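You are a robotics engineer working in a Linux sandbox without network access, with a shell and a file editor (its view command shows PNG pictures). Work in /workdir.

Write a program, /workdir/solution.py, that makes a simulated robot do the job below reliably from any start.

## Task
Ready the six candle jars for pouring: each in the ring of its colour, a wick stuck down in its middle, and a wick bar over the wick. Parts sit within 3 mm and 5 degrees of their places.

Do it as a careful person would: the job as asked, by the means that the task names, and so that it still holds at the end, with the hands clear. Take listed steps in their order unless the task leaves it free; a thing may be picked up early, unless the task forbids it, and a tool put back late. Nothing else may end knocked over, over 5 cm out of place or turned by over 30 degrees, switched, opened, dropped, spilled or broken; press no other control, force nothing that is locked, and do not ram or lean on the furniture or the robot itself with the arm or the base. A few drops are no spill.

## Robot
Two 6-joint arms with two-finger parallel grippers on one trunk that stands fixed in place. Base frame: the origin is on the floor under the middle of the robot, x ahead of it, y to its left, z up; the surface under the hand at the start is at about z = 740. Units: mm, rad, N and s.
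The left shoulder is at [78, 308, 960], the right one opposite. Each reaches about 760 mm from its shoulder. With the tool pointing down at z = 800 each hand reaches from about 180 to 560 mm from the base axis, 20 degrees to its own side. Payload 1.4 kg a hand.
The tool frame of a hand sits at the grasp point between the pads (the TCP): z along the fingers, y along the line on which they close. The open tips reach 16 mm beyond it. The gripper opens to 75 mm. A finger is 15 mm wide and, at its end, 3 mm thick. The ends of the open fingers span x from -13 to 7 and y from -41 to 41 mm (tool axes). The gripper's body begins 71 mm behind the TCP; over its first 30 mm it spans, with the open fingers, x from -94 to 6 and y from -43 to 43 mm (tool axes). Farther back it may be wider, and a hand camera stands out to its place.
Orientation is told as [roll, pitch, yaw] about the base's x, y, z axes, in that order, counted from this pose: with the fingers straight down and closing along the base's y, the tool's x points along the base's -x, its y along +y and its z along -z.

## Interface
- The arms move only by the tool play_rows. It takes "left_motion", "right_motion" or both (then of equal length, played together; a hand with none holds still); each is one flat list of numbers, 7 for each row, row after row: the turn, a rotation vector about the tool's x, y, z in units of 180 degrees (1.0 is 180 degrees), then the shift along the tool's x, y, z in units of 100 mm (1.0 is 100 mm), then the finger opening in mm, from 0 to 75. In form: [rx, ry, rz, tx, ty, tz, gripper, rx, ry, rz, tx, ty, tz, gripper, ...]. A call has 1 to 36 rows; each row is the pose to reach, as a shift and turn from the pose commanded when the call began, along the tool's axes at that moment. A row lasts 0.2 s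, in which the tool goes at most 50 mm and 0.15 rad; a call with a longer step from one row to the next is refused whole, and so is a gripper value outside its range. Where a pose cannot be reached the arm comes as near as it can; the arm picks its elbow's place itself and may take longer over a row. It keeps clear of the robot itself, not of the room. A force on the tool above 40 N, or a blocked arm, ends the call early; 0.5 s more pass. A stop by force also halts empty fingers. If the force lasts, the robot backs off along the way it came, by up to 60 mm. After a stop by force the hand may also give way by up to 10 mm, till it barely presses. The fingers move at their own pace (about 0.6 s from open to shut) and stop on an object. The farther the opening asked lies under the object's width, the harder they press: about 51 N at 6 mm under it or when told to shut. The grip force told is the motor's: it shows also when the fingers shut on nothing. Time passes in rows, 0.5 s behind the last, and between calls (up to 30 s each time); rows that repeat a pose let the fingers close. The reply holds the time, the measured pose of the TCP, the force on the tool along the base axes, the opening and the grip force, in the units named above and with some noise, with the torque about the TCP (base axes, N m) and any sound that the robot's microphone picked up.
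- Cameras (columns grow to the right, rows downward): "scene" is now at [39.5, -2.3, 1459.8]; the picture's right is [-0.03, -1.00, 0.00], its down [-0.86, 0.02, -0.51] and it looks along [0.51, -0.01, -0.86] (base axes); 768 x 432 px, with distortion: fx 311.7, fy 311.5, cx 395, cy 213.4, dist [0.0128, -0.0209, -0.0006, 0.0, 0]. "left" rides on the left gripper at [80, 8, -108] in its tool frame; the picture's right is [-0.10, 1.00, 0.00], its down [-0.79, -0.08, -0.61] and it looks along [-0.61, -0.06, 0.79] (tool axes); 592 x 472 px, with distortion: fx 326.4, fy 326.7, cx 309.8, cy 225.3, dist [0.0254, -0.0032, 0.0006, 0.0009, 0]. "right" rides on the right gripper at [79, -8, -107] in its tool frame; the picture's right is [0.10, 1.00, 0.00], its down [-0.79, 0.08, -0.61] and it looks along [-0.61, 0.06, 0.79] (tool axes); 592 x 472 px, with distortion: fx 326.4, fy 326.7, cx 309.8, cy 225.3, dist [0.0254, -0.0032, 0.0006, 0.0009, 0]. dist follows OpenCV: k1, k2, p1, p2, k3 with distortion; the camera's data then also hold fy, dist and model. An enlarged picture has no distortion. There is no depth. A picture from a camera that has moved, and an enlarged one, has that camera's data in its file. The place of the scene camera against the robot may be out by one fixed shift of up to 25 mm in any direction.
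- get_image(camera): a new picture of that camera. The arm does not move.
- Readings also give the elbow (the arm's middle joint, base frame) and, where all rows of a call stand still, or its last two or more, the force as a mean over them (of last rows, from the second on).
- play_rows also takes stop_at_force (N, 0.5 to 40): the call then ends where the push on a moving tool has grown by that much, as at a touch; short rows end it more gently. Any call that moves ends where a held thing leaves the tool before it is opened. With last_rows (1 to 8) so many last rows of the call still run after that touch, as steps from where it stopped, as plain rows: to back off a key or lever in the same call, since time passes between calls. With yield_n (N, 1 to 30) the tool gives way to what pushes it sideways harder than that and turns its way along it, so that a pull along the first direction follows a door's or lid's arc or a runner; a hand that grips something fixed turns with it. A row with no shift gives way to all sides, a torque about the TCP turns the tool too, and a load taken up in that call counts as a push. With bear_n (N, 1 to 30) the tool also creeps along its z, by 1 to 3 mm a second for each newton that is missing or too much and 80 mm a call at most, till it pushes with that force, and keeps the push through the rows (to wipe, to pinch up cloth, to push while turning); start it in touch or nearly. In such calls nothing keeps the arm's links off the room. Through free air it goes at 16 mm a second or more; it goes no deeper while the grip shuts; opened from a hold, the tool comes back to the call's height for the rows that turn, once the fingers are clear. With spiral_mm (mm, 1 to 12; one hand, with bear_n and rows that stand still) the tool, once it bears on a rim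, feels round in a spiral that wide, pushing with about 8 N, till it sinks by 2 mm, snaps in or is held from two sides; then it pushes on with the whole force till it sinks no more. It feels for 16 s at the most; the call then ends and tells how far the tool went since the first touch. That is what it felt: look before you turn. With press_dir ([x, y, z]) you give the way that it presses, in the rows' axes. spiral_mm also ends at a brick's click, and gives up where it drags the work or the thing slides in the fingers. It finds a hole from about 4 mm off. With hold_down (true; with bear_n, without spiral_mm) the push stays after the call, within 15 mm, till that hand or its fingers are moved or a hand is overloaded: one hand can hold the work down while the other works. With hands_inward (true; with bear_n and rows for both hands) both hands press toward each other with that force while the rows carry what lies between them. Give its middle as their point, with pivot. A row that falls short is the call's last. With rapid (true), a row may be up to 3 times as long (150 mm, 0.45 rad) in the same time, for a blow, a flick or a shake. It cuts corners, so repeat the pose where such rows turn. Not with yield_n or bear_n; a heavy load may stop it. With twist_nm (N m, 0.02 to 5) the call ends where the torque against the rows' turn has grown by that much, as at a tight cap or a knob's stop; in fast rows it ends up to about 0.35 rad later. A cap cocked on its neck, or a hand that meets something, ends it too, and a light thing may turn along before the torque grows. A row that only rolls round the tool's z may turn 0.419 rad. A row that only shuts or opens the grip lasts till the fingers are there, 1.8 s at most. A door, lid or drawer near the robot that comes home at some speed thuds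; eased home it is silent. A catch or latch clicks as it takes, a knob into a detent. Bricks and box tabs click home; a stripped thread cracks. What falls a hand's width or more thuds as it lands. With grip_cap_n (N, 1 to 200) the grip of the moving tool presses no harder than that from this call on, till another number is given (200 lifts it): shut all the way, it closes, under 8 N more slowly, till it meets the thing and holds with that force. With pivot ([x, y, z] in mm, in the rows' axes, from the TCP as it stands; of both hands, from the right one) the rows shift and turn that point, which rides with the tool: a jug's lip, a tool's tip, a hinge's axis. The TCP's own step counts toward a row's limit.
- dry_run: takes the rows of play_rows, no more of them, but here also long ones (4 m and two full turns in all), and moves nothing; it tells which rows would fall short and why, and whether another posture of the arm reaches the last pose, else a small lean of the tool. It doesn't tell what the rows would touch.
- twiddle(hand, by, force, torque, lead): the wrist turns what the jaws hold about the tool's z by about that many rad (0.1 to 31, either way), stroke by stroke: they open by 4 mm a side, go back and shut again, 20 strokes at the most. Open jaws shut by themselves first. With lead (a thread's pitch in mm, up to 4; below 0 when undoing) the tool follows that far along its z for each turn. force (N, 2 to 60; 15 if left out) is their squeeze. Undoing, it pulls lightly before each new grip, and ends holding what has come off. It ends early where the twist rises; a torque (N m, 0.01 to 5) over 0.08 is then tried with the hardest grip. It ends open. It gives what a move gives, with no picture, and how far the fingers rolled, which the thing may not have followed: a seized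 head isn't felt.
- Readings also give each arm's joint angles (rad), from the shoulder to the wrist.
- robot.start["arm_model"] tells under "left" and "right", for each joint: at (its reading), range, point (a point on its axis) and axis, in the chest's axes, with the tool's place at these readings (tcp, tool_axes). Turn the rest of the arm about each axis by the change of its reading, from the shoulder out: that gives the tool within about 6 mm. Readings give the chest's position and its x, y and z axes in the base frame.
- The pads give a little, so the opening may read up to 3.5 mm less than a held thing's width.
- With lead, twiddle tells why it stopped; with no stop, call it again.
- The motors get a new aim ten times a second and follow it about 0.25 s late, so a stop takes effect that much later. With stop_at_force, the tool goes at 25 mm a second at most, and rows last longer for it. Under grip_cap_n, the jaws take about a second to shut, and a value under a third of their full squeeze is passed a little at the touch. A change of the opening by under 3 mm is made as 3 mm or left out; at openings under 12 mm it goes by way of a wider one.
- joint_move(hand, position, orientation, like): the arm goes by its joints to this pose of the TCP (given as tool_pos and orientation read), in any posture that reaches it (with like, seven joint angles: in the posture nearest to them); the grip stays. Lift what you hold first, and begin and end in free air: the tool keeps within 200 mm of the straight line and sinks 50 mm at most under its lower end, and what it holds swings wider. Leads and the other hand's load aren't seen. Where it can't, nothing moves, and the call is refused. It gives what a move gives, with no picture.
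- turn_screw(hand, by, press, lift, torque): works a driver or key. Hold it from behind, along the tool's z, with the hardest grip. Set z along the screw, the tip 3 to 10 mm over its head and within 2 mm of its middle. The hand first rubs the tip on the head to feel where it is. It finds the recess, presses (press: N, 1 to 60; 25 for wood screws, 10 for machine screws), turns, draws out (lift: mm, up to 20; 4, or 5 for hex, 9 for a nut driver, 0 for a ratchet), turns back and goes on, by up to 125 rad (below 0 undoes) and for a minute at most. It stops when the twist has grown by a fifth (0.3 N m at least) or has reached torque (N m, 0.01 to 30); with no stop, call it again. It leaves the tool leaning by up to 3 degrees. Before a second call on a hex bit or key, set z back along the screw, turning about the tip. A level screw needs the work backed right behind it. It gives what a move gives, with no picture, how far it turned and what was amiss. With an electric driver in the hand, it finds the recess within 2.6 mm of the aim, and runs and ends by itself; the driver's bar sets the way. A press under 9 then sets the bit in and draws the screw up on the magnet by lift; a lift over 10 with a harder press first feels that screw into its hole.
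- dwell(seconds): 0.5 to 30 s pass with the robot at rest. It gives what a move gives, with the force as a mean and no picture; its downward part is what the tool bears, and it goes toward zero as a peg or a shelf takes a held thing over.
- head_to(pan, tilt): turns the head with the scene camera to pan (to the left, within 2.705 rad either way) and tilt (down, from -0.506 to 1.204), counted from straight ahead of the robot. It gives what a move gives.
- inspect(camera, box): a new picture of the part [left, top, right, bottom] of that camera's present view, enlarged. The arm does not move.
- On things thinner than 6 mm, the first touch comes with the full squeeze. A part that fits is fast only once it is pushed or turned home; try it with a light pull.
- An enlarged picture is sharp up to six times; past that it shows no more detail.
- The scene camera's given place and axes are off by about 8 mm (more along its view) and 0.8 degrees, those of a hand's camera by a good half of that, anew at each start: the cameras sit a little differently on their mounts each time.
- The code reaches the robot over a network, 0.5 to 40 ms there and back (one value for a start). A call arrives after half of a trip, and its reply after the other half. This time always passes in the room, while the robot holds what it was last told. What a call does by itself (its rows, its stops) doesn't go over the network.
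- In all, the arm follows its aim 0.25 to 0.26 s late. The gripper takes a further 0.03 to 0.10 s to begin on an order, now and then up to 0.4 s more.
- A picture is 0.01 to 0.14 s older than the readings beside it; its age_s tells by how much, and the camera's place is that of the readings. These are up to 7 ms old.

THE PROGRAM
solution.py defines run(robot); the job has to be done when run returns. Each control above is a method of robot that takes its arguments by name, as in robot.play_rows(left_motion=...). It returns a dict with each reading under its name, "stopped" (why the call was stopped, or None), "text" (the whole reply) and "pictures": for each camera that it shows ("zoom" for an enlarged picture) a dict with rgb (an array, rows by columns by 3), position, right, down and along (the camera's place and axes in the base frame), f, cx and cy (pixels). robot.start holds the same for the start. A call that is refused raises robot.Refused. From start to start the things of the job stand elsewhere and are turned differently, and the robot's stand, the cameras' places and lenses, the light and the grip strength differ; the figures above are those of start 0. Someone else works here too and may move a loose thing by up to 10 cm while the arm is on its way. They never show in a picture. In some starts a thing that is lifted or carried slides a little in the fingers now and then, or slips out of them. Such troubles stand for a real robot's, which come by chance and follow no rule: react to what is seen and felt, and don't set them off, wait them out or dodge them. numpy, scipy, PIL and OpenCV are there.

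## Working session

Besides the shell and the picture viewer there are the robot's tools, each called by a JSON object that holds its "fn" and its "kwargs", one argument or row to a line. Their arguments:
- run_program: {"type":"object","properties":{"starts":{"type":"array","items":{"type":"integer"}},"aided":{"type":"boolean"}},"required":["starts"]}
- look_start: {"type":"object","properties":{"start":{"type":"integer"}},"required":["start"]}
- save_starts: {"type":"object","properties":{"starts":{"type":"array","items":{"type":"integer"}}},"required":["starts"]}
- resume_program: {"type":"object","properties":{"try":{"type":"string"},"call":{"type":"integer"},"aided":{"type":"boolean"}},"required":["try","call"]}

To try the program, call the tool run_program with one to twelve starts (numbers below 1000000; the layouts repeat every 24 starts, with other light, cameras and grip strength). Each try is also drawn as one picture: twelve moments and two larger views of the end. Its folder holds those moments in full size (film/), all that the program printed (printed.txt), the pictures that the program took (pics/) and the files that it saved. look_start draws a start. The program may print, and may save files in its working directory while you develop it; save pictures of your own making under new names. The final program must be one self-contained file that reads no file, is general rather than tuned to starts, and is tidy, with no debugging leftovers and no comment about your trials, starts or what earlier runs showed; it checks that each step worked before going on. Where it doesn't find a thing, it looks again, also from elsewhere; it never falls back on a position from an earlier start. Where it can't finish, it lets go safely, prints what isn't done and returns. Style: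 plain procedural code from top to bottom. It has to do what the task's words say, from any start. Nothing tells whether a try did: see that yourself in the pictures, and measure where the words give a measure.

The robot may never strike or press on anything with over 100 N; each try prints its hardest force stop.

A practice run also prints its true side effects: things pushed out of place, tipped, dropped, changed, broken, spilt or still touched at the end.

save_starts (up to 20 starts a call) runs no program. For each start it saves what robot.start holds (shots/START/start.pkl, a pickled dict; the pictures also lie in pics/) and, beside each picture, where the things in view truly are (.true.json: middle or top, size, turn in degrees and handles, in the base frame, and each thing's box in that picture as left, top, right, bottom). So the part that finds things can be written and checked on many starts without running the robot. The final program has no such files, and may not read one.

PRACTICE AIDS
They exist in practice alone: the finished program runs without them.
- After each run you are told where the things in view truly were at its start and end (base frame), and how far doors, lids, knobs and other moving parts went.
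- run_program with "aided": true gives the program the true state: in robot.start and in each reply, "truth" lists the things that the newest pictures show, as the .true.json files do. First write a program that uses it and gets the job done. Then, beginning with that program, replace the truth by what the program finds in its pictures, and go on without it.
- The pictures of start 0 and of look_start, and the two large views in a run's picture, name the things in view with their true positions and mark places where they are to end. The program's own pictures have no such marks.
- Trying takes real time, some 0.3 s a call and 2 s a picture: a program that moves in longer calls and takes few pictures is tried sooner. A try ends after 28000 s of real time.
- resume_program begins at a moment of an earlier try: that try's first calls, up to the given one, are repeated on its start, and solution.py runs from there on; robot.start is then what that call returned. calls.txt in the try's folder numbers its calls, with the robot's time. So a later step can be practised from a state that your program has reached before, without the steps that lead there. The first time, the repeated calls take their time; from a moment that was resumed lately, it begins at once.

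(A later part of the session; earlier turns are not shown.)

```bash
cd /workdir && cat src/e_scene.py
```

```text
# ---------------------------------------------------------------- finding things on the table

KINDS = ("jar", "wick", "bar")
HEIGHT = {"jar": JAR_HEIGHT, "wick": WICK_HEIGHT, "bar": BAR_HEIGHT}
SEAT_HEIGHT = {"jar": -POCKET_DEPTH, "wick": JAR_FLOOR - POCKET_DEPTH, "bar": JAR_HEIGHT - POCKET_DEPTH - BOSS_HEIGHT}
LEAST_SUPPORT = {"jar": 0.5, "lying jar": 0.7, "wick": 0.55, "bar": 0.6}
LEAST_APART = {"jar": 50.0, "wick": 15.0, "bar": 15.0}
SEAT_LEEWAY = {"jar": ((2, 2, 2), (1.5, 1.5, 0)), "wick": ((0, 2, 0), (0, 0, 0)), "bar": ((2, 2, 1), (1, 1, 5))}
STEADY_LEEWAY = {"jar": ((2, 2, 2), (0.1, 0.1, 0))}
STRAY_LEEWAY = {"jar": ((4, 4, 3), (4, 4, 0)), "wick": ((7, 7, 0), (0, 0, 0)), "bar": ((6, 6, 3), (4, 4, 15))}
SHIFT_ALLOWED, TURN_ALLOWED = 3.0, 5 * DEG
SEATED_SUPPORT = {"jar": 0.45, "wick": 0.3, "bar": 0.45}
PERCH = 5 * DEG
CAUGHT = 1.4 * DEG  # a jar that leans by more hangs on the edge of its pocket
MOST_LOOKS = 3
MOST_MISSES = 3
TALL = 1100.0
ON_SIDE = pose(JAR_FLANK[0] * EZ, rx(89.1 * DEG))  # a jar that lies, against the ground under its closed end
ON_MOUTH = pose(JAR_HEIGHT * EZ, rx(np.pi))


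def seat(scene, kind, ring):
    """The pose in which a part is to end; a bar lies along the board's long side."""
    return scene.board @ pose(RINGS[ring] + SEAT_HEIGHT[kind] * EZ, rz(np.pi / 2))


def make_thing(kind, T, ring=None, merit=0.0):
    """A part: the ring that it is at, whether it sits well there (None: in doubt), and the rings that it suits."""
    return SimpleNamespace(kind=kind, pose=T, ring=ring, good=None, stuck=False, rings=range(len(RINGS)), looks=0,
                           unseen=0, merit=merit)


def middle(thing):
    return apply(thing.pose, [0, 0, HEIGHT[thing.kind] / 2])


def is_lying(T):
    return 45 * DEG < lean(T) < 135 * DEG


def is_standing(T):
    return lean(T) < 45 * DEG


def end_for_end(T):
    """The pose of a lying jar with its mouth at the other end."""
    return T @ inv(ON_SIDE) @ pose([0, -JAR_HEIGHT, 0], rz(np.pi)) @ ON_SIDE


def floors(scene):
    """What parts can rest on, besides the table."""
    return [column(scene.board, BOARD_TOP, BOARD_HALF)] + [column(T, CARD_TOP, CARD_HALF) for T in scene.cards]


def grounded(scene, places):
    """These places, set down on what lies under them."""
    tops = np.where(plan_distances(floors(scene), places) == 0, np.array(floors(scene))[:, -1:], TABLE)
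    return np.c_[places[:, :2], tops.max(0)]


def scene_view(scene, picture):
    view = make_view(picture)
    view.camera = view.given @ scene.camera_error
    log_view(view, ("scene", pack(picture), view.camera))  # DEV
    return view


def zoom_on(scene, points):
    """An enlarged view from the scene camera that takes in these points."""
    full = np.array(scene.overview.masked.shape[::-1])
    pixels = project(scene.overview, points)
    size = full * np.clip(np.max(np.ptp(pixels, axis=0) / full), 1 / 6, 0.9)
    low = np.clip((pixels.min(0) + pixels.max(0) - size) / 2, 0, full - size - 1)
    box = [int(v) for v in (*low, *(low + size))]
    return scene_view(scene, scene.robot.inspect(camera="scene", box=box)["pictures"]["zoom"])


def tint(scene, colours):
    """Colours without their brightness and the camera's cast: red against green, and yellow against blue."""
    r, g, b = np.moveaxis(np.log(colours + 4) - np.log(scene.grey), -1, 0)
    return np.stack([(r - g) / 1.4, (r + g - 2 * b) / 2.4], -1)


def colours_at(view, points):
    return sample(view.rgb, project(view, points))


def tint_at(scene, view, points):
    return np.median(tint(scene, colours_at(view, points)), axis=0)


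def find_board(scene):
    """Finds the board, which fixes the world, and the scene camera's true place against it."""
    for pan in (0.0, 0.25, -0.25):
        scene.robot.head_to(pan=pan, tilt=0.98)
        scene.camera_error = pose()
        view = scene.overview = scene_view(scene, scene.robot.get_image(camera="scene")["pictures"]["scene"])
        places, turns = grid((350, -400), (700, 400), 4.0, BOARD_TOP), [rz(yaw * DEG) for yaw in (-6, 0, 6)]
        rough = best_matches(view, "board", places, turns, 1)[0]
        rough = fit(view, "board", rough, leeway((4, 4, 10), (0, 0, 4 * DEG))).pose
        scene.board = shifted(rough, (BOARD_TOP - rough[2, 3]) * EZ)
        close = zoom_on(scene, apply(rough, block(BOARD_HALF + 10, 0, 0)))
        seen = fit(close, "board", rough, swivel(close, rough, 5.0, 0.7 * DEG))
        if seen.support > 0.7:
            scene.camera_error = inv(close.given) @ scene.board @ inv(seen.pose) @ close.given
            view.camera, close.camera = view.given @ scene.camera_error, close.given @ scene.camera_error
            table = apply(scene.board, grid((-280, -400), (200, 400), 10.0, TABLE - BOARD_TOP))
            scene.grey = np.median(colours_at(view, table), axis=0)
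            band = circle((RING_OUTER + POCKET_RADIUS) / 2, 0, 24)
            scene.ring_tints = np.array([tint_at(scene, close, apply(scene.board, band + ring)) for ring in RINGS])
            return
    raise Trouble("the board was not found")


def find_poster(scene):
    """The poster, as an obstacle: the foot of the large light patch behind the board."""
    low = scene.board[:2, 3] + [BOARD_HALF[0] + 20, -450]
    places = grid(low, low + [280, 900], 2.0, TABLE)
    light = colours_at(scene.overview, places.reshape(-1, len(np.unique(places[:, 0])), 3)).min(2)
    mask = cv2.morphologyEx(np.uint8(light > np.percentile(light, [25, 95]).mean()), cv2.MORPH_CLOSE, np.ones((3, 3)))
    cv2.drawContours(mask, cv2.findContours(mask, cv2.RETR_EXTERNAL, cv2.CHAIN_APPROX_SIMPLE)[0], -1, 1, -1)
    mask = cv2.morphologyEx(mask, cv2.MORPH_OPEN, cv2.getStructuringElement(cv2.MORPH_ELLIPSE, (15, 15)))
    patches = cv2.findContours(mask, cv2.RETR_EXTERNAL, cv2.CHAIN_APPROX_SIMPLE)[0]
    if not patches:
        return []
    corners = low + 2.0 * cv2.convexHull(max(patches, key=cv2.contourArea))[:, 0] - scene.overview.camera[:2, 3]
    sides = np.roll(corners, 1, axis=0) - corners
    front = sides[np.argmax(np.abs(sides[:, 1]) * (corners[:, 0] < corners[:, 0].min() + 60))]
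    axes = pose(scene.overview.camera[:3, 3], rz(wrap(heading(front) - np.pi / 2, np.pi)))
    x, y = (corners @ axes[:2, :2]).T
    y *= x.min() / x
    return [column(axes @ pose([x.min() + 100, (y.min() + y.max()) / 2, 0]), TALL, (100, np.ptp(y) / 2 + 10))]


def find_card(scene, views):
    """The card on which the wicks stand: where it last was, else anywhere."""
    guesses = scene.cards
    for afresh in (False, True):
        if afresh:
            places = grid((200, -650), (700, 650), 5.0, CARD_TOP)
            shade = tint(scene, colours_at(scene.overview, places))
            places = places[(shade[:, 1] - shade[:, 0] > 0.06) & (plan_distances(floors(scene)[:1], places)[0] > 50)]
            guesses = best_matches(scene.overview, "card", places, [rz(yaw * DEG) for yaw in range(0, 180, 4)], 2)
        for seen in (fit(view, "card", T, leeway((3, 3, 0), (0, 0, 2 * DEG))) for T in guesses for view in views):
            if seen.support * seen.count > 110:
                return [seen.pose]
    return []


def best_matches(view, kind, places, turns, count):
    """The poses, apart from each other, at which a view looks most like this shape."""
    if len(places) == 0:
        return []
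    scores = scan(view, kind, turns, places)
    best, found = scores.max(0), []
    for _ in range(count):
        k = best.argmax()
        found.append(pose(places[k], turns[scores[:, k].argmax()]))
        best[np.linalg.norm(places - places[k], axis=1) < 20] = -1
    return found


def busy_places(scene, view, mark):
    """The places on the table over which, at the offset mark, the view shows edges of something unknown."""
    places = grounded(scene, grid((150, -760), (820, 760), 3.0, 0.0))
    busy = cv2.GaussianBlur(np.hypot(view.edges[..., 0], view.edges[..., 1]), (0, 0), 3)
    busy *= 1 - covering(view, scene.things)
    places = places[np.concatenate([sample(busy, project(view, part + mark)) for part in np.array_split(places, 8)]) > 0.22]
    return places[plan_distances(scene.poster, places)[0] > 0] if scene.poster else places


def candidates(scene, view, kind):
    """The poses in which things of this kind may be; after a setback with a jar, one may lie or stand on its mouth."""
    mark = {"jar": [JAR_BORE, 0, JAR_HEIGHT], "wick": [0, 0, 10], "bar": [0, 0, BAR_HEIGHT]}[kind]
    turns = [rz(yaw * DEG) for yaw in range(0, 180, 10 if kind == "bar" else 180)]
    found = best_matches(view, kind, busy_places(scene, view, mark), turns, 10)
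    if kind == "jar" and scene.tries["setback", kind]:
        turns = [rz(yaw * DEG) @ ON_SIDE[:3, :3] for yaw in range(0, 360, 10)]
        lying = best_matches(view, kind, busy_places(scene, view, 2 * ON_SIDE[:3, 3]) + ON_SIDE[:3, 3], turns, 3)
        found += [T @ ON_MOUTH for T in found] + lying + [end_for_end(T) for T in lying]
    return found


def covering(view, things):
    return cover(view, [apply(thing.pose, piece) for thing in things for piece in PIECES[thing.kind]], 2)


def in_front(view, things, T):
    """Mask of those things that are nearer to the camera than T, seen from above."""
    def distance(place):
        return np.linalg.norm((place - view.camera)[:2, 3])
    return covering(view, [thing for thing in things if distance(thing.pose) < distance(T) - 15])


def stands_out(view, T, hidden):
    """Whether a wick at T shows as a line that differs alike from what is on either side of it."""
    points, tangents = straight_edge(10 * EZ, WICK_HEIGHT * EZ)
    points = apply(T, points)
    across = 2.4 * WICK_RADIUS * unit(np.cross(T[:3, 2], T[:3, 3] - view.camera[:3, 3]))
    left, centre, right = (colours_at(view, points + side * across) for side in (-1, 0, 1))
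    shown = sample(hidden, project(view, points)) == 0
    return shown.any() and np.mean(((centre - left) * (centre - right)).sum(1)[shown] > view.noise ** 2) > 0.5


def by_tip(view, T, hidden):
    """A wick at T, moved along the line of sight to where the stroke that it draws in the picture ends."""
    rises = np.arange(-12, 7, 0.2)
    points = apply(T, np.outer(WICK_HEIGHT + rises, EZ))
    if sample(1 - (hidden | view.masked), project(view, points)).min() < 1:
        return T
    sight = apply(T, WICK_HEIGHT * EZ) - view.camera[:3, 3]
    across = 2 * WICK_RADIUS * unit(np.cross(EZ, sight))
    left, centre, right = (colours_at(view, points + side * across) for side in (-1, 0, 1))
    own = np.median(centre[rises < -7], axis=0)
    likeness = np.linalg.norm(centre - (left + right) / 2, axis=1) - np.linalg.norm(centre - own, axis=1)
    slope = min(2.0, np.hypot(sight[0], sight[1]) / abs(sight[2]))
    return shifted(T, rises[np.cumsum(likeness).argmax()] * slope * unit(sight * [1, 1, 0]))


def misses_at(scene, T):
    """How often a hand has found nothing at this place."""
    return sum(np.linalg.norm((T - other)[:3, 3]) < 8 for other in scene.misses)


def jar_rings(scene, view, T):
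    """The rings that have the colour of a jar at T; none if the view shows no jar this way round. It is grey inside."""
    eye = apply(inv(T), view.camera[:3, 3])
    mouth = eye[2] > JAR_HEIGHT / 2
    rim = (JAR_RADIUS + JAR_BORE) / 2 if mouth else JAR_FOOT - 3
    shade, centre = (tint_at(scene, view, apply(T, circle(radius, mouth * JAR_HEIGHT, 32))) for radius in (rim, 10))
    if not is_standing(T):
        flank = JAR_FLANK[0] * unit(eye * [1, 1, 0]) + np.outer(range(10, 51, 5), EZ)
        shade = max(shade, tint_at(scene, view, apply(T, flank)), key=np.linalg.norm)
    contrast, hues = np.linalg.norm(centre - shade) / (np.linalg.norm(shade) + 1e-6), unit(scene.ring_tints)
    wrong_end = abs(unit(eye - mouth * JAR_HEIGHT * EZ)[2]) > 0.25 and (contrast < 0.35 if mouth else contrast > 0.6)
    return [] if wrong_end or np.linalg.norm(shade) < 0.06 else np.flatnonzero(hues @ hues[np.argmax(hues @ shade)] > 0.9)


def recognise(scene, view, kind, T, leniency=0.0, shift=(3, 3, 0)):
    """The loose thing of this kind that the view shows near T, or None."""
    hidden = in_front(view, scene.things, T)
    seen = fit(view, kind, T, leeway(shift, (0, 0, 4 * DEG * (kind == "bar" or is_lying(T)))), hidden)
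    thing = make_thing(kind, seen.pose, merit=seen.support ** 2 * np.sqrt(seen.count))
    thing.support = seen.support  # DEV
    if seen.count < 20 or seen.support < LEAST_SUPPORT["lying jar" if is_lying(T) else kind] - leniency:
        return None
    if kind == "jar":
        thing.rings = jar_rings(scene, view, seen.pose)
        return thing if len(thing.rings) else None
    if kind == "bar":
        shade = tint_at(scene, view, apply(seen.pose, [[x, 0, BAR_HEIGHT] for x in (-30, -20, 20, 30)]))
        return thing if shade[1] - shade[0] > 0.04 and shade[0] > -0.1 else None
    return thing if stands_out(view, seen.pose, hidden | view.masked) else None


def jar_wall(view, T):
    """Mask of what a jar hides of its inside."""
    mouth = cover(view, [apply(T, circle(JAR_BORE - 2, JAR_HEIGHT, 24))], 0)
    return cover(view, [apply(T, PIECES["jar"][0])], 0) & (1 - mouth)


def pocket_edge(view, T):
    """Mask of where the board hides the foot of a seated jar."""
    mouth = cover(view, [apply(T, circle(POCKET_RADIUS, POCKET_DEPTH, 24))], 0)
    return cover(view, [apply(T, circle(POCKET_RADIUS, 0, 24))], 2) & (1 - mouth)


def of_kind(scene, kind):
    return [thing for thing in scene.things if thing.kind == kind]


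def seated(scene, kind, ring):
    return next((thing for thing in of_kind(scene, kind) if thing.ring == ring), None)


def stack(scene, ring):
    """The parts that are at a ring, from the lowest up."""
    return list(filter(None, (seated(scene, kind, ring) for kind in KINDS)))


def perched_bar(view, level, hidden, otherwise):
    """The pose of a bar that has one end of its boss on the jar's rim, if that fits the view better than a level one."""
    fits = [fit(view, "bar", level @ pose(abs(end) * BOSS_HEIGHT / 2 * EZ, ry(end * PERCH)),
                leeway((2, 2, 0.2), (0, 0, 3 * DEG)), hidden) for end in (0, -1, 1)]
    best = max(fits, key=lambda seen: seen.support)
    note("perch", view, *[seen.support for seen in fits])  # DEV
    return best.pose if best.support > fits[0].support + 0.025 else otherwise


def see_seated(scene, view, kind, ring, T, leeways=SEAT_LEEWAY):
    """The pose, near T, in which a view shows a part at its ring, or None.

    The leeway is told along the line of sight, across it and upward: a view hardly shows how far away a wick is.
    """
    shape, bar = kind, seated(scene, "bar", ring)
    hidden = in_front(view, scene.things, T)
    if kind == "jar":
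        hidden |= covering(view, [bar] if bar else []) | pocket_edge(view, T)
    elif kind == "wick" and (bar or leeways is SEAT_LEEWAY):
        shape = "wick end"
    elif kind == "wick":
        hidden |= jar_wall(view, shifted(T, -JAR_FLOOR * EZ))
    shift, turn = leeways[kind]
    sight = rz(heading((T - view.camera)[:3, 3]))
    seen = fit(view, shape, T, leeway(shift, np.array(turn) * DEG, sight), hidden)
    note("seat", view, shape, T, seen.pose, seen.support, seen.count, ring)  # DEV
    if seen.support < (LEAST_SUPPORT if leeways is STRAY_LEEWAY else SEATED_SUPPORT)[kind]:
        return None
    if kind == "jar" and leeways is SEAT_LEEWAY and lean(seen.pose) < CAUGHT:
        return see_seated(scene, view, kind, ring, upright(seen.pose), STEADY_LEEWAY)
    if kind == "wick" and leeways is STRAY_LEEWAY:
        return by_tip(view, seen.pose, hidden)
    if kind == "bar" and leeways is SEAT_LEEWAY:
        return perched_bar(view, shifted(upright(seen.pose), (T - seen.pose)[2, 3] * EZ), hidden, seen.pose)
    return seen.pose


def see_goal(scene, view, kind, ring):
    """The seat for a part as this view shows it, which takes out the camera's error; None if it is not seen."""
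    T = seat(scene, kind, ring)
    if kind == "jar":
        hidden = covering(view, [thing for thing in scene.things if thing.ring is not None])
        seen = fit(view, "board", scene.board, swivel(view, scene.board, 0.8, 0.2 * DEG), hidden)
        note("board", view, "board", scene.board, seen.pose, seen.support, seen.count)  # DEV
        return pose((seen.pose @ inv(scene.board) @ T)[:3, 3], T[:3, :3]) if seen.support > 0.6 else T
    jar = seat(scene, "jar", ring)
    seen = see_seated(scene, view, "jar", ring, seated(scene, "jar", ring).pose, STEADY_LEEWAY)
    if seen is None:
        return None
    return shifted(T, apply(seen, JAR_HEIGHT * EZ) - apply(jar, JAR_HEIGHT * EZ) - goal_shift(scene, kind, ring))


def goal_shift(scene, kind, ring):
    """Wick and bar go halfway between the middle of the ring and that of the jar, which has a little play in it."""
    if kind == "jar":
        return np.zeros(3)
    return (seated(scene, "jar", ring).pose - seat(scene, "jar", ring))[:3, 3] * [0.5, 0.5, 0]


def measure(scene, view, kind, ring, leeways=SEAT_LEEWAY):
    """A seated part's pose in this view and in the world, and its misfit as a share of what the job allows."""
    goal = see_goal(scene, view, kind, ring)
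    if goal is None:
        return None
    error = (goal - seat(scene, kind, ring))[:3, 3] - goal_shift(scene, kind, ring)
    known = kind == "wick" and leeways is SEAT_LEEWAY
    seen = see_seated(scene, view, kind, ring, shifted(seated(scene, kind, ring).pose, error) if known else goal, leeways)
    if seen is None:
        return None
    shift = (seen - goal)[:3, 3]
    turn = wrap(heading(seen[:3, 0]) - heading(goal[:3, 0]), np.pi) if kind == "bar" else 0.0
    note("measure", view, kind, ring, None, shift + goal_shift(scene, kind, ring), turn / DEG, lean(seen) / DEG)  # DEV
    misfit = max(np.linalg.norm(shift * [1, 1, 0.6]) / SHIFT_ALLOWED, np.hypot(lean(seen), turn) / TURN_ALLOWED)
    return SimpleNamespace(shown=seen, pose=shifted(seen, -error), goal=goal, misfit=misfit)


def review_seats(scene, view):
    """Puts in doubt those seated parts that the view does not show well in their places."""
    for ring in range(len(RINGS)):
        for thing in stack(scene, ring):
            seen = measure(scene, view, thing.kind, ring)
            if thing.good and thing.looks < MOST_LOOKS and (seen is None or seen.misfit > 0.8):
                thing.good = None


def in_view(view, kind, T):
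    pixels = project(view, apply(T, np.vstack(PIECES[kind])))
    return bool(np.all(pixels > 3) and np.all(pixels < np.array(view.masked.shape[::-1]) - 3))


def is_short(scene, kind):
    """Whether parts of this kind are missing; finds that have failed a hand before do not count."""
    sure = [thing for thing in of_kind(scene, kind) if thing.ring is not None or not misses_at(scene, thing.pose)]
    return len(sure) < len(RINGS)


def is_wanted(scene, thing):
    """Whether a find is of a kind that is short, and is neither known already nor known to be false."""
    gaps = [np.linalg.norm(middle(thing) - middle(other)) for other in of_kind(scene, thing.kind)]
    return (is_short(scene, thing.kind) and min(gaps, default=np.inf) > LEAST_APART[thing.kind]
            and misses_at(scene, thing.pose) < MOST_MISSES)


def finds(scene, view_poses, kind, leniency=0.0):
    """The things of a kind that these views show near these poses."""
    return [recognise(scene, view, kind, T, leniency) for view, poses in view_poses for T in poses if in_view(view, kind, T)]


def ranked(scene, found):
    return sorted(filter(None, found), key=lambda thing: -thing.merit / (1 + misses_at(scene, thing.pose)))


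def add_loose(scene, found):
    for thing in ranked(scene, found):
        if is_wanted(scene, thing):
            scene.things.append(thing)


def add_confirmed(scene, found):
    """Adds those finds that a much enlarged view bears out."""
    for rough in ranked(scene, found):
        if is_wanted(scene, rough):
            view = zoom_on(scene, apply(rough.pose, np.vstack(PIECES[rough.kind])))
            thing = recognise(scene, view, rough.kind, rough.pose, 0.12)
            note("confirm", view, rough.kind, rough.pose, thing and thing.pose, thing and thing.support, rough.support)  # DEV
            add_loose(scene, [thing])


def add_fallen_in(scene, view, kind):
    """Adds the wicks or bars that have come down in or on a seated jar."""
    for ring in range(len(RINGS)):
        if is_short(scene, kind) and kind != "jar" and len(stack(scene, ring)) == KINDS.index(kind):
            seen = measure(scene, view, kind, ring, STRAY_LEEWAY)
            if seen and not misses_at(scene, seen.pose):
                scene.things.append(make_thing(kind, seen.pose, ring))


def zoom_on_table(scene, x, y, half):
    return zoom_on(scene, block(half, TABLE, TABLE + JAR_HEIGHT) + [x, scene.board[1, 3] + y, 0])


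def survey(scene):
    """Looks the table over with the scene camera: first where things last were, then everywhere."""
    earlier = [thing for thing in scene.things if thing.ring is None and not misses_at(scene, thing.pose)]
    scene.things = [thing for thing in scene.things if thing.ring is not None]
    close = zoom_on(scene, apply(scene.board, block(BOARD_HALF, 0, 85)))
    review_seats(scene, close)
    views = [zoom_on_table(scene, 510, y, (300, 290)) for y in (250, -230)]
    scene.cards = find_card(scene, views)
    for kind in KINDS:
        places = [thing.pose for thing in earlier if thing.kind == kind]
        add_loose(scene, finds(scene, [(view, places) for view in views], kind))
        add_fallen_in(scene, close, kind)
        if is_short(scene, kind):
            add_confirmed(scene, finds(scene, [(view, candidates(scene, view, kind)) for view in views], kind))
```

```bash
cd /workdir && cat src/f_plan.py
```

```text
# ---------------------------------------------------------------- planning
# A hold tells how a hand has a part: how far the fingers are tilted, and for a bar how far off its
# middle they are. A stance is a pose of the tool for picking up or setting down with such a hold.

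TILTS = np.array([5, 15, 25, 33, 40, 46, 51, 56, 62, 68]) * DEG
RIGHTING_TILTS = np.array([-39, -34, 5, 25, 40, 51, 56]) * DEG  # some are a quarter turn apart
GRIP_HEIGHT = {"jar": 42.0, "wick": 70.0, "bar": 19.5}
HIGH_GRIP = 11.0  # fingers that are tilted most take a jar higher, so that the camera clears the table
THICKNESS = {"jar": 2 * JAR_FLANK[1], "wick": 2 * WICK_RADIUS, "bar": 2 * BAR_HALF[1]}
PICK_OPENING = {"jar": OPEN, "wick": 28.0, "bar": 38.0}
RELEASE_OPENING = {"jar": 68.0, "wick": 16.0, "bar": 27.0}
PICK_LIFT = {"jar": 48.0, "wick": 42.0, "bar": 42.0}
PLACE_LIFT = {"jar": 45.0, "wick": 64.0, "bar": 44.0}
DETOUR = {"jar": 15.0, "wick": 60.0, "bar": 15.0}
FLAT_VIEW = {"jar": 0.0, "wick": 8.0, "bar": 45.0}  # what it costs when the camera sees a seat almost edge-on
SEAT_ROOM = {"jar": 36.0, "wick": 28.0, "bar": 42.0}
AWKWARD = 25.0  # the cost of a pick above which a bar is first turned
PINCH, PINCH_HEIGHT = np.array([1.5, 0, 12.0]), 80.0  # where the fingertips hold a wick's end to press it down
PRESS_OPENING, PRESS_LIFT = 18.0, 30.0
SAFE_GAP = 14.0
SWELLING = np.array([0, 0, 0, 0, 0, 8.0, 0, 18.0])  # added to low obstacles that the hand travels over


def is_done(scene, kind, ring):
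    return any(thing.ring == ring and thing.good for thing in of_kind(scene, kind))


def own_body(arm):
    """The arm's foot and its half of the robot's stand."""
    T = base_error(arm.hand, arm.calibration)
    return [column(T @ pose(shoulder(arm.hand)), 1020.0, thickness=60.0),
            column(T @ pose([0, 210 * SIDE[arm.hand], 0]), 860.0, (158, 210))]


def room(scene):
    """The fixed obstacles. Beyond the things of the job there may be walls, so that counts as blocked."""
    y = [thing.pose[1, 3] for thing in scene.things]
    left, right = max(y + [330]) + 120, min(y + [-330]) - 120
    far = max([thing.pose[0, 3] for thing in scene.things] + [760]) + 65
    walls = [column(pose([500, side, 0]), TALL, (500, 100)) for side in (left + 100, right - 100)]
    walls.append(column(pose([far + 100, 0, 0]), TALL, (100, 1000)))
    return floors(scene) + scene.poster + walls + [c for arm in scene.arms for c in own_body(arm)]


def obstacles(scene, *without):
    things = [thing for thing in scene.things if not any(thing is other for other in without)]
    return np.array(room(scene) + [c for thing in things for c in columns_of(thing.kind, thing.pose)])


def strain(q):
    """How awkward a posture is: a nearly straight arm and a bent wrist make the tool unsteady."""
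    bend = elbow_bend(q) / DEG
    stretch = np.maximum(0.0, np.array([42, 30, 25]) - bend) ** 2 @ [0.02, 0.04, 0.4]
    return stretch + (q[4] / 0.6) ** 2 + (q[5] / 1.3) ** 2


def stance_cost(arm, tool, lift, widths, columns):
    """The cost of coming straight down to this pose with the fingers at these widths; infinite if that won't do."""
    q, above = joints_for(arm, tool), joints_for(arm, shifted(tool, lift * EZ))
    if not (within_limits(q, 0.1) and within_limits(above, 0.1)):
        return np.inf
    body = apply(tool, hand_skin(arm.hand, widths[0])[1])
    body_gap = min(clearance(columns, body), body[:, 2].min() - TABLE)
    if body_gap < 5:
        return np.inf
    finger_gap = min(clearance(columns, apply(tool, hand_skin(arm.hand, width)[0]), 10.0) for width in widths)
    if finger_gap < 2.5:
        return np.inf
    return (strain(q) + strain(above)) / 2 + (20 - body_gap) ** 2 / 16 + (10 - finger_gap) ** 2 / 10


def ways_round(arm, kind, T, purpose):
    """The ways in which the hand can stand at a part: offset along it, yaw, roll, and what that costs."""
    outward = heading(T[:3, 3] - shoulder(arm.hand))
    if kind != "bar":
        ways = [(0, outward + swing * DEG, 0, 0) for swing in (0, 15, -15, 30, -30, 50, -50, 70, -70, 90, -90)]
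        return ways + [(7, outward, 0, 10), (11, outward, 0, 25)] * (kind == "jar")
    along = outward + wrap(heading(T[:3, 0]) - outward, np.pi)
    ends = (along, along - np.copysign(np.pi, along - outward))
    if purpose == "turn":
        return [(offset, yaw + askew * DEG, 0, (offset / 12) ** 2) for askew in (55, -55, 40, -40, 25, -25)
                for offset in (0, 14, 28, 40) if offset + abs(askew) < 70 for yaw in ends]
    if purpose == "pick":
        return [(offset, yaw, 0, (offset / 12) ** 2) for offset in (4, 12, 20, 30, 40) for yaw in ends]
    return [(offset, yaw, np.copysign(roll, wrap(outward - yaw)) * DEG, (roll / 3.5) ** 2)
            for offset in (4, 12, 20) for yaw in ends for roll in (0, 4, 7, 10, 12, 14)]


def tried_before(scene, tool):
    """What it costs that the tool has had setbacks in this pose."""
    return 8 * sum(np.all(np.abs(tool - other)[:3] < [0.2, 0.2, 0.2, 12]) for other in scene.setbacks)


def stances(scene, arm, kind, T, purpose, columns):
    """For each hold, the best stance in which this arm can pick, place or turn a part at T."""
    lift = (PLACE_LIFT if purpose == "place" else PICK_LIFT)[kind]
    opening = {"pick": PICK_OPENING[kind], "place": RELEASE_OPENING[kind], "turn": OPEN}[purpose]
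    best = {}
    for offset, yaw, roll, extra in ways_round(arm, kind, T, purpose):
        for tilt in TILTS:
            part = pose(T[:3, 3], rz(yaw) @ rx(roll))
            height = GRIP_HEIGHT[kind] + HIGH_GRIP * (kind == "jar" and tilt > 65 * DEG)
            tool = part @ pose([-offset, 0, height], tool_axes(0, tilt))
            hold, least = (arm.hand, tilt, offset), extra + (tilt / 0.5) ** 2 + tried_before(scene, tool)
            if purpose == "place" and tilt > 42 * DEG:
                least += FLAT_VIEW[kind]
            bound = best[hold].cost if hold in best else np.inf
            if least + strain(joints_for(arm, tool)) < bound:
                cost = least + stance_cost(arm, tool, lift, (opening, THICKNESS[kind]), columns)
                if cost < bound:
                    best[hold] = SimpleNamespace(arm=arm, hold=hold, part=part, tool=tool, lift=lift, opening=opening,
                                                 cost=cost)
    return best


def all_stances(scene, kind, T, purpose, without):
    """The stances of both arms, as if one thing were not there. A wick that goes through the bar is no obstacle."""
    threaded = [wick for wick in of_kind(scene, "wick") if kind == "bar" and np.linalg.norm((wick.pose - T)[:2, 3]) < 10]
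    columns = obstacles(scene, without, *threaded)
    return {hold: stance for arm in scene.arms for hold, stance in stances(scene, arm, kind, T, purpose, columns).items()}


def ways_to_right(arm, T, tilt):
    """The yaws of the hand at a jar that is being stood up, each with the jar's axes against it and what that costs.

    A lying jar is taken across, even a little askew, or end to end by fingers that reach past its middle.
    """
    if not is_lying(T):
        axes = rz(np.pi / 2) @ rx(np.pi * (not is_standing(T)))
        return [(way[1], axes, 0) for way in ways_round(arm, "jar", T, "place")]
    x, y, _ = np.eye(3)
    ways = [(y, end * x, askew, abs(askew) / 2) for end in (1, -1) for askew in (0, 20, -20)]
    ways += [(x, end * y, 0, 10) for end in (1, -1) if tilt > 45 * DEG]
    return [(heading(T[:3, 2]) - heading(axis) + askew * DEG, np.c_[side, np.cross(axis, side), axis], extra)
            for side, axis, askew, extra in ways]


def righting_stances(scene, jar, T):
    """For each hold, the best stance for a jar at T that is being stood up."""
    columns, best, lift = obstacles(scene, jar), {}, PLACE_LIFT["jar"]
    for arm, tilt in product(scene.arms, RIGHTING_TILTS):
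        for yaw, axes, extra in ways_to_right(arm, T, tilt):
            endwise = round(abs(axes[1, 2]))
            grasp = (JAR_HEIGHT / 2 if endwise else GRIP_HEIGHT["jar"]) * EZ
            part = pose(apply(T, grasp), rz(yaw) @ axes) @ pose(-grasp)
            tool = pose(apply(T, grasp), tool_axes(yaw, tilt)) @ pose(14 * endwise * EZ)
            hold = (arm.hand, *np.round(part[:3, 2] @ tool[:3, :3], 2), endwise * tilt)
            cost = extra + stance_cost(arm, tool, lift, (OPEN, THICKNESS["jar"]), columns) + tried_before(scene, tool)
            if cost < (best[hold].cost if hold in best else np.inf):
                best[hold] = SimpleNamespace(arm=arm, hold=hold, part=part, tool=tool, lift=lift, opening=OPEN, cost=cost)
    return best


def ways_to_take(scene, thing):
    """The stances for picking a thing up; a bar comes off its wick the way that it went on."""
    if not is_standing(thing.pose):
        return righting_stances(scene, thing, thing.pose)
    on_wick = thing.kind == "bar" and thing.ring is not None
    return all_stances(scene, thing.kind, thing.pose, "place" if on_wick else "pick", thing)


def pinch_pose(T, R):
    """The pose of the tool, turned to R, in which the fingertips are at the end of a wick at T."""
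    return pose(apply(T, PINCH_HEIGHT * EZ), R) @ pose(-PINCH)


def press_stance(scene, wick):
    """The best stance for pinching a seated wick's end. At some tilts the wrist can't be levelled without shifting it."""
    columns, found = obstacles(scene, wick), []
    for arm, tilt in product(scene.arms, TILTS[np.abs(TILTS - 15 * DEG) > 5 * DEG]):
        for _, yaw, _, _ in ways_round(arm, "wick", wick.pose, "press"):
            tool = pinch_pose(wick.pose, tool_axes(yaw, tilt))
            cost = stance_cost(arm, tool, PRESS_LIFT, (PRESS_OPENING, THICKNESS["wick"]), columns)
            cost += (tilt / 0.5) ** 2 + (joints_for(arm, tool)[4] / 0.15) ** 2 + tried_before(scene, tool)
            if cost < np.inf:
                found.append(SimpleNamespace(arm=arm, tool=tool, lift=PRESS_LIFT, opening=PRESS_OPENING, cost=cost))
    return cheapest(found)


def side_stance(scene, arm, T, sight):
    """The best posture from which the hand's camera sees a seated wick at T from across a line of sight."""
    rng, rough = np.random.default_rng(0), []
    outward = heading(T[:3, 3] - shoulder(arm.hand))
    for swing, tilt, spin, ahead, aside, distance in rng.uniform([-1, 0, -1.8, -0.4, -0.45, 170],
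                                                                 [1, 1.1, 1.8, -0.15, 0.45, 250], (2500, 6)):
        R = tool_axes(outward + swing, tilt) @ rz(spin)
        ray = R @ unit(np.array([ahead, aside, 1]))
        across = np.cross(unit(ray * [1, 1, 0]), sight)[2]
        if abs(across) > 0.8 and 30 * DEG < np.arcsin(-ray[2]) < 58 * DEG:
            tool = pose(apply(T, JAR_HEIGHT * EZ) - distance * ray - R @ CAMERA, R)
            rough.append(SimpleNamespace(tool=tool, q=joints_for(arm, tool), cost=60 / across ** 2 + distance / 20))
    rough = sorted((way for way in rough if within_limits(way.q, 0.1)), key=lambda way: way.cost + strain(way.q))[:25]
    for way in rough:
        way.cost += stance_cost(arm, way.tool, 0, [arm.grip], obstacles(scene) + SWELLING)
    return cheapest(way for way in rough if way.cost < np.inf)


def cheapest(options):
    return min(filter(None, options), key=lambda option: option.cost, default=None)


def least_cost(stances):
    return min((stance.cost for stance in stances.values()), default=np.inf)


def carry(thing, picks, places, ring=None, extra=0.0):
    """The best way to take a thing from one of these stances to another with the same hold."""
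    return cheapest(SimpleNamespace(thing=thing, pick=picks[hold], place=places[hold], ring=ring,
                                    cost=picks[hold].cost + places[hold].cost + extra) for hold in picks if hold in places)


def free_spots(scene, thing):
    """Places on the bare table, with room around them, those first that both arms reach well."""
    places = grid((270, -330), (520, 331), 20.0, TABLE)
    gaps = plan_distances(obstacles(scene, thing), places).min(0)
    order = np.argsort(np.linalg.norm(places[:, :2] - [350, 0], axis=1) - 3 * np.minimum(gaps, 80))
    spots = []
    for place in places[order][gaps[order] > 45]:
        if all(np.linalg.norm(place - other) > 80 for other in spots):
            spots.append(place)
    return [pose(place, rz(yaw * DEG)) for place in spots[:8] for yaw in ((0, 40, -40) if thing.kind == "bar" else (0,))]


def ways_to_leave(scene, thing):
    """For each free spot, the stances for setting a thing down there."""
    return [all_stances(scene, thing.kind, spot, "pick", thing) for spot in free_spots(scene, thing)]


def carry_by_stages(scene, thing, picks, places):
    """The first half of a carry that sets the thing down on the way, to take it anew."""
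    options = []
    for there in ways_to_leave(scene, thing):
        onward = carry(thing, there, places)
        options.append(onward and carry(thing, picks, there, extra=onward.cost + DETOUR[thing.kind]))
    return cheapest(options)


def stand_up(scene, jar):
    """The best move toward standing a fallen jar on a free spot; it may first have to be laid down another way round."""
    picks, spots = ways_to_take(scene, jar), free_spots(scene, jar)
    standing = [righting_stances(scene, jar, spot) for spot in spots]
    options = [carry(jar, picks, there) for there in standing]
    for spot, yaw in product(spots[:5], range(0, 360, 45)):
        laid = righting_stances(scene, jar, spot @ pose(R=rz(yaw * DEG)) @ pose([0, JAR_HEIGHT / 2, 0]) @ ON_SIDE)
        onward = cheapest(carry(jar, laid, there) for there in standing)
        options.append(onward and carry(jar, picks, laid, extra=onward.cost + DETOUR["jar"]))
    return cheapest(options)


def swing_stance(scene, thing):
    """The best stance from which the shut fingers can push the nearer end of a bar round toward the robot."""
    columns, found, lift = obstacles(scene, thing), [], PICK_LIFT["bar"]
    for arm, tilt in product(scene.arms, TILTS):
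        outward = unit((thing.pose[:3, 3] - shoulder(arm.hand)) * [1, 1, 0])
        along = -np.sign(thing.pose[:3, 0] @ outward) * thing.pose[:3, 0]
        across = unit(outward - (outward @ along) * along)
        start = thing.pose[:3, 3] + (BAR_HALF[0] + 9) * along - 9 * across + (GRIP_HEIGHT["bar"] - 1) * EZ
        tool, stroke = pose(start, tool_axes(heading(start - shoulder(arm.hand)), tilt)), -38 * along - 30 * across
        cost = sum(stance_cost(arm, shifted(tool, share * stroke), lift, [0], columns) for share in (0, 1))
        part = pose(thing.pose[:3, 3] - 15 * along, rz(heading(along - across)))
        if cost < np.inf and abs(along @ outward) < 0.7:
            found.append(SimpleNamespace(arm=arm, hold=None, part=part, tool=tool, lift=lift, opening=0, stroke=stroke,
                                         cost=cost + tried_before(scene, tool)))
    return cheapest(found)


def turn_handy(scene, thing):
    """The best way to make a bar easy to take: by closing the fingers on it askew or, failing that, by a push."""
    pinches, options = sorted(all_stances(scene, "bar", thing.pose, "turn", thing).values(), key=lambda way: way.cost), []
    for stance in pinches[:8] or filter(None, [swing_stance(scene, thing)]):
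        then = least_cost(all_stances(scene, "bar", stance.part, "pick", thing))
        options.append(SimpleNamespace(thing=thing, pick=stance, place=None, ring=None, cost=stance.cost + min(then, 200)))
    return cheapest(options)


def in_the_way(scene, kind, ring):
    """The uppermost thing that is on or near a seat, other than the parts that belong under it."""
    centre, below = seat(scene, kind, ring)[None, :3, 3], KINDS[:KINDS.index(kind)]
    things = [thing for thing in scene.things if not (thing.ring == ring and thing.kind in below)
              and plan_distances(columns_of(thing.kind, thing.pose), centre).min() < SEAT_ROOM[kind]]
    return max(things, key=lambda thing: KINDS.index(thing.kind), default=None)


def clear_away(scene, thing):
    picks = ways_to_take(scene, thing)
    return cheapest(carry(thing, picks, there) for there in ways_to_leave(scene, thing))


def move_to(scene, kind, ring, things, picks):
    """The best move toward seating one of these things, which can be picked from these stances, at a ring."""
    there = in_the_way(scene, kind, ring)
    if there and (there.kind != kind or ring not in there.rings):
        return clear_away(scene, there)
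    places = all_stances(scene, kind, seat(scene, kind, ring), "place", there)
    suited = [(thing, stances) for thing, stances in zip(things, picks)
              if thing is there or (not there and thing.ring is None and ring in thing.rings)]
    move = cheapest(carry(thing, stances, places, ring) for thing, stances in suited)
    if places and (move is None or (move.cost > least_cost(places) + DETOUR[kind] + 8 and not there)):
        easiest = sorted((pair for pair in suited if pair[1]), key=lambda pair: least_cost(pair[1]))[:2]
        move = cheapest([move] + [carry_by_stages(scene, thing, stances, places) for thing, stances in easiest])
    return move


def fetch_early(scene, thing):
    """A move toward bringing out a loose part if it would be hard to get at once the board is full, else None."""
    if apply(inv(scene.board), thing.pose[:3, 3])[0] < 0:
        return None
    full = [make_thing(kind, seat(scene, kind, ring), ring) for kind in KINDS[:2] for ring in range(len(RINGS))]
    later = SimpleNamespace(**{**vars(scene), "things": scene.things + full})
    now = least_cost(ways_to_take(scene, thing))
    if least_cost(ways_to_take(later, thing)) < max(AWKWARD / 2, now + 6):
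        return None
    handier = turn_handy(scene, thing) if thing.kind == "bar" and now > AWKWARD else None
    return handier if handier and handier.cost < now else clear_away(scene, thing)


def preparing_move(scene):
    """What comes before the next jar is seated: standing up a fallen jar, or fetching a part from behind the board."""
    loose = sorted((thing for thing in scene.things if thing.ring is None), key=lambda thing: -lean(thing.pose))
    moves = ((fetch_early if is_standing(thing.pose) else stand_up)(scene, thing) for thing in loose)
    return next(filter(None, moves), None)


def open_rings(scene, kind):
    """The rings at which a part of this kind comes next."""
    return [ring for ring in range(len(RINGS)) if not is_done(scene, kind, ring)
            and all(is_done(scene, other, ring) for other in KINDS[:KINDS.index(kind)])]


def next_move(scene, kind):
    """The best move toward seating one more part of this kind, the far row first; None if there is none."""
    rings = open_rings(scene, kind)
    things = [thing for thing in of_kind(scene, kind) if rings and not thing.good]
    picks = [ways_to_take(scene, thing) for thing in things]
    move = next(filter(None, (move_to(scene, kind, ring, things, picks) for ring in rings)), None)
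    if kind == "bar" and (move is None or move.pick.cost > AWKWARD and move.thing.ring is None):
        handier = cheapest(turn_handy(scene, thing) for thing, stances in zip(things, picks)
                           if thing.ring is None and least_cost(stances) > AWKWARD)
        if handier and (move is None or handier.cost < move.pick.cost):
            return handier
    return move


def raised(q, angle):
    """The posture with the shoulder raised, and the wrist keeping the tool's tilt as far as it can."""
    return np.clip(q + [0, -angle, 0, angle, 0, 0], Q_MIN, Q_MAX - 0.02)


def route(arm, goal, columns, load):
    """A joint path to goal, no higher than it must be to keep the hand and its load clear."""
    points, options = np.vstack([*hand_skin(arm.hand, arm.grip), load]), []
    swollen = columns + np.outer(columns[:, -1] < 1000, SWELLING)

    def least_gap(a, b, columns):
        placed = (apply(tool_pose(arm, q), points) for q in np.linspace(a, b, int(np.abs(b - a).max() / 0.02) + 2))
        return min(min(clearance(columns, at, SAFE_GAP), at[:, 2].min() - TABLE) for at in placed)

    for height in np.arange(0, 330, 25):
        up, over = (raised(q, max(0.0, TABLE + 75 + height - tool_pose(arm, q)[2, 3]) / 400) for q in (arm.q, goal))
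        short = SAFE_GAP - least_gap(up, over, swollen)
        for end, top in ((arm.q, up), (goal, over)):
            short += max(0.0, least_gap(end, end, columns) - least_gap(end, top, columns) - 2)
        options.append((short, height, [up, over, goal]))
        if short <= 0:
            break
    return min(options, key=lambda option: option[:2])[2]
```

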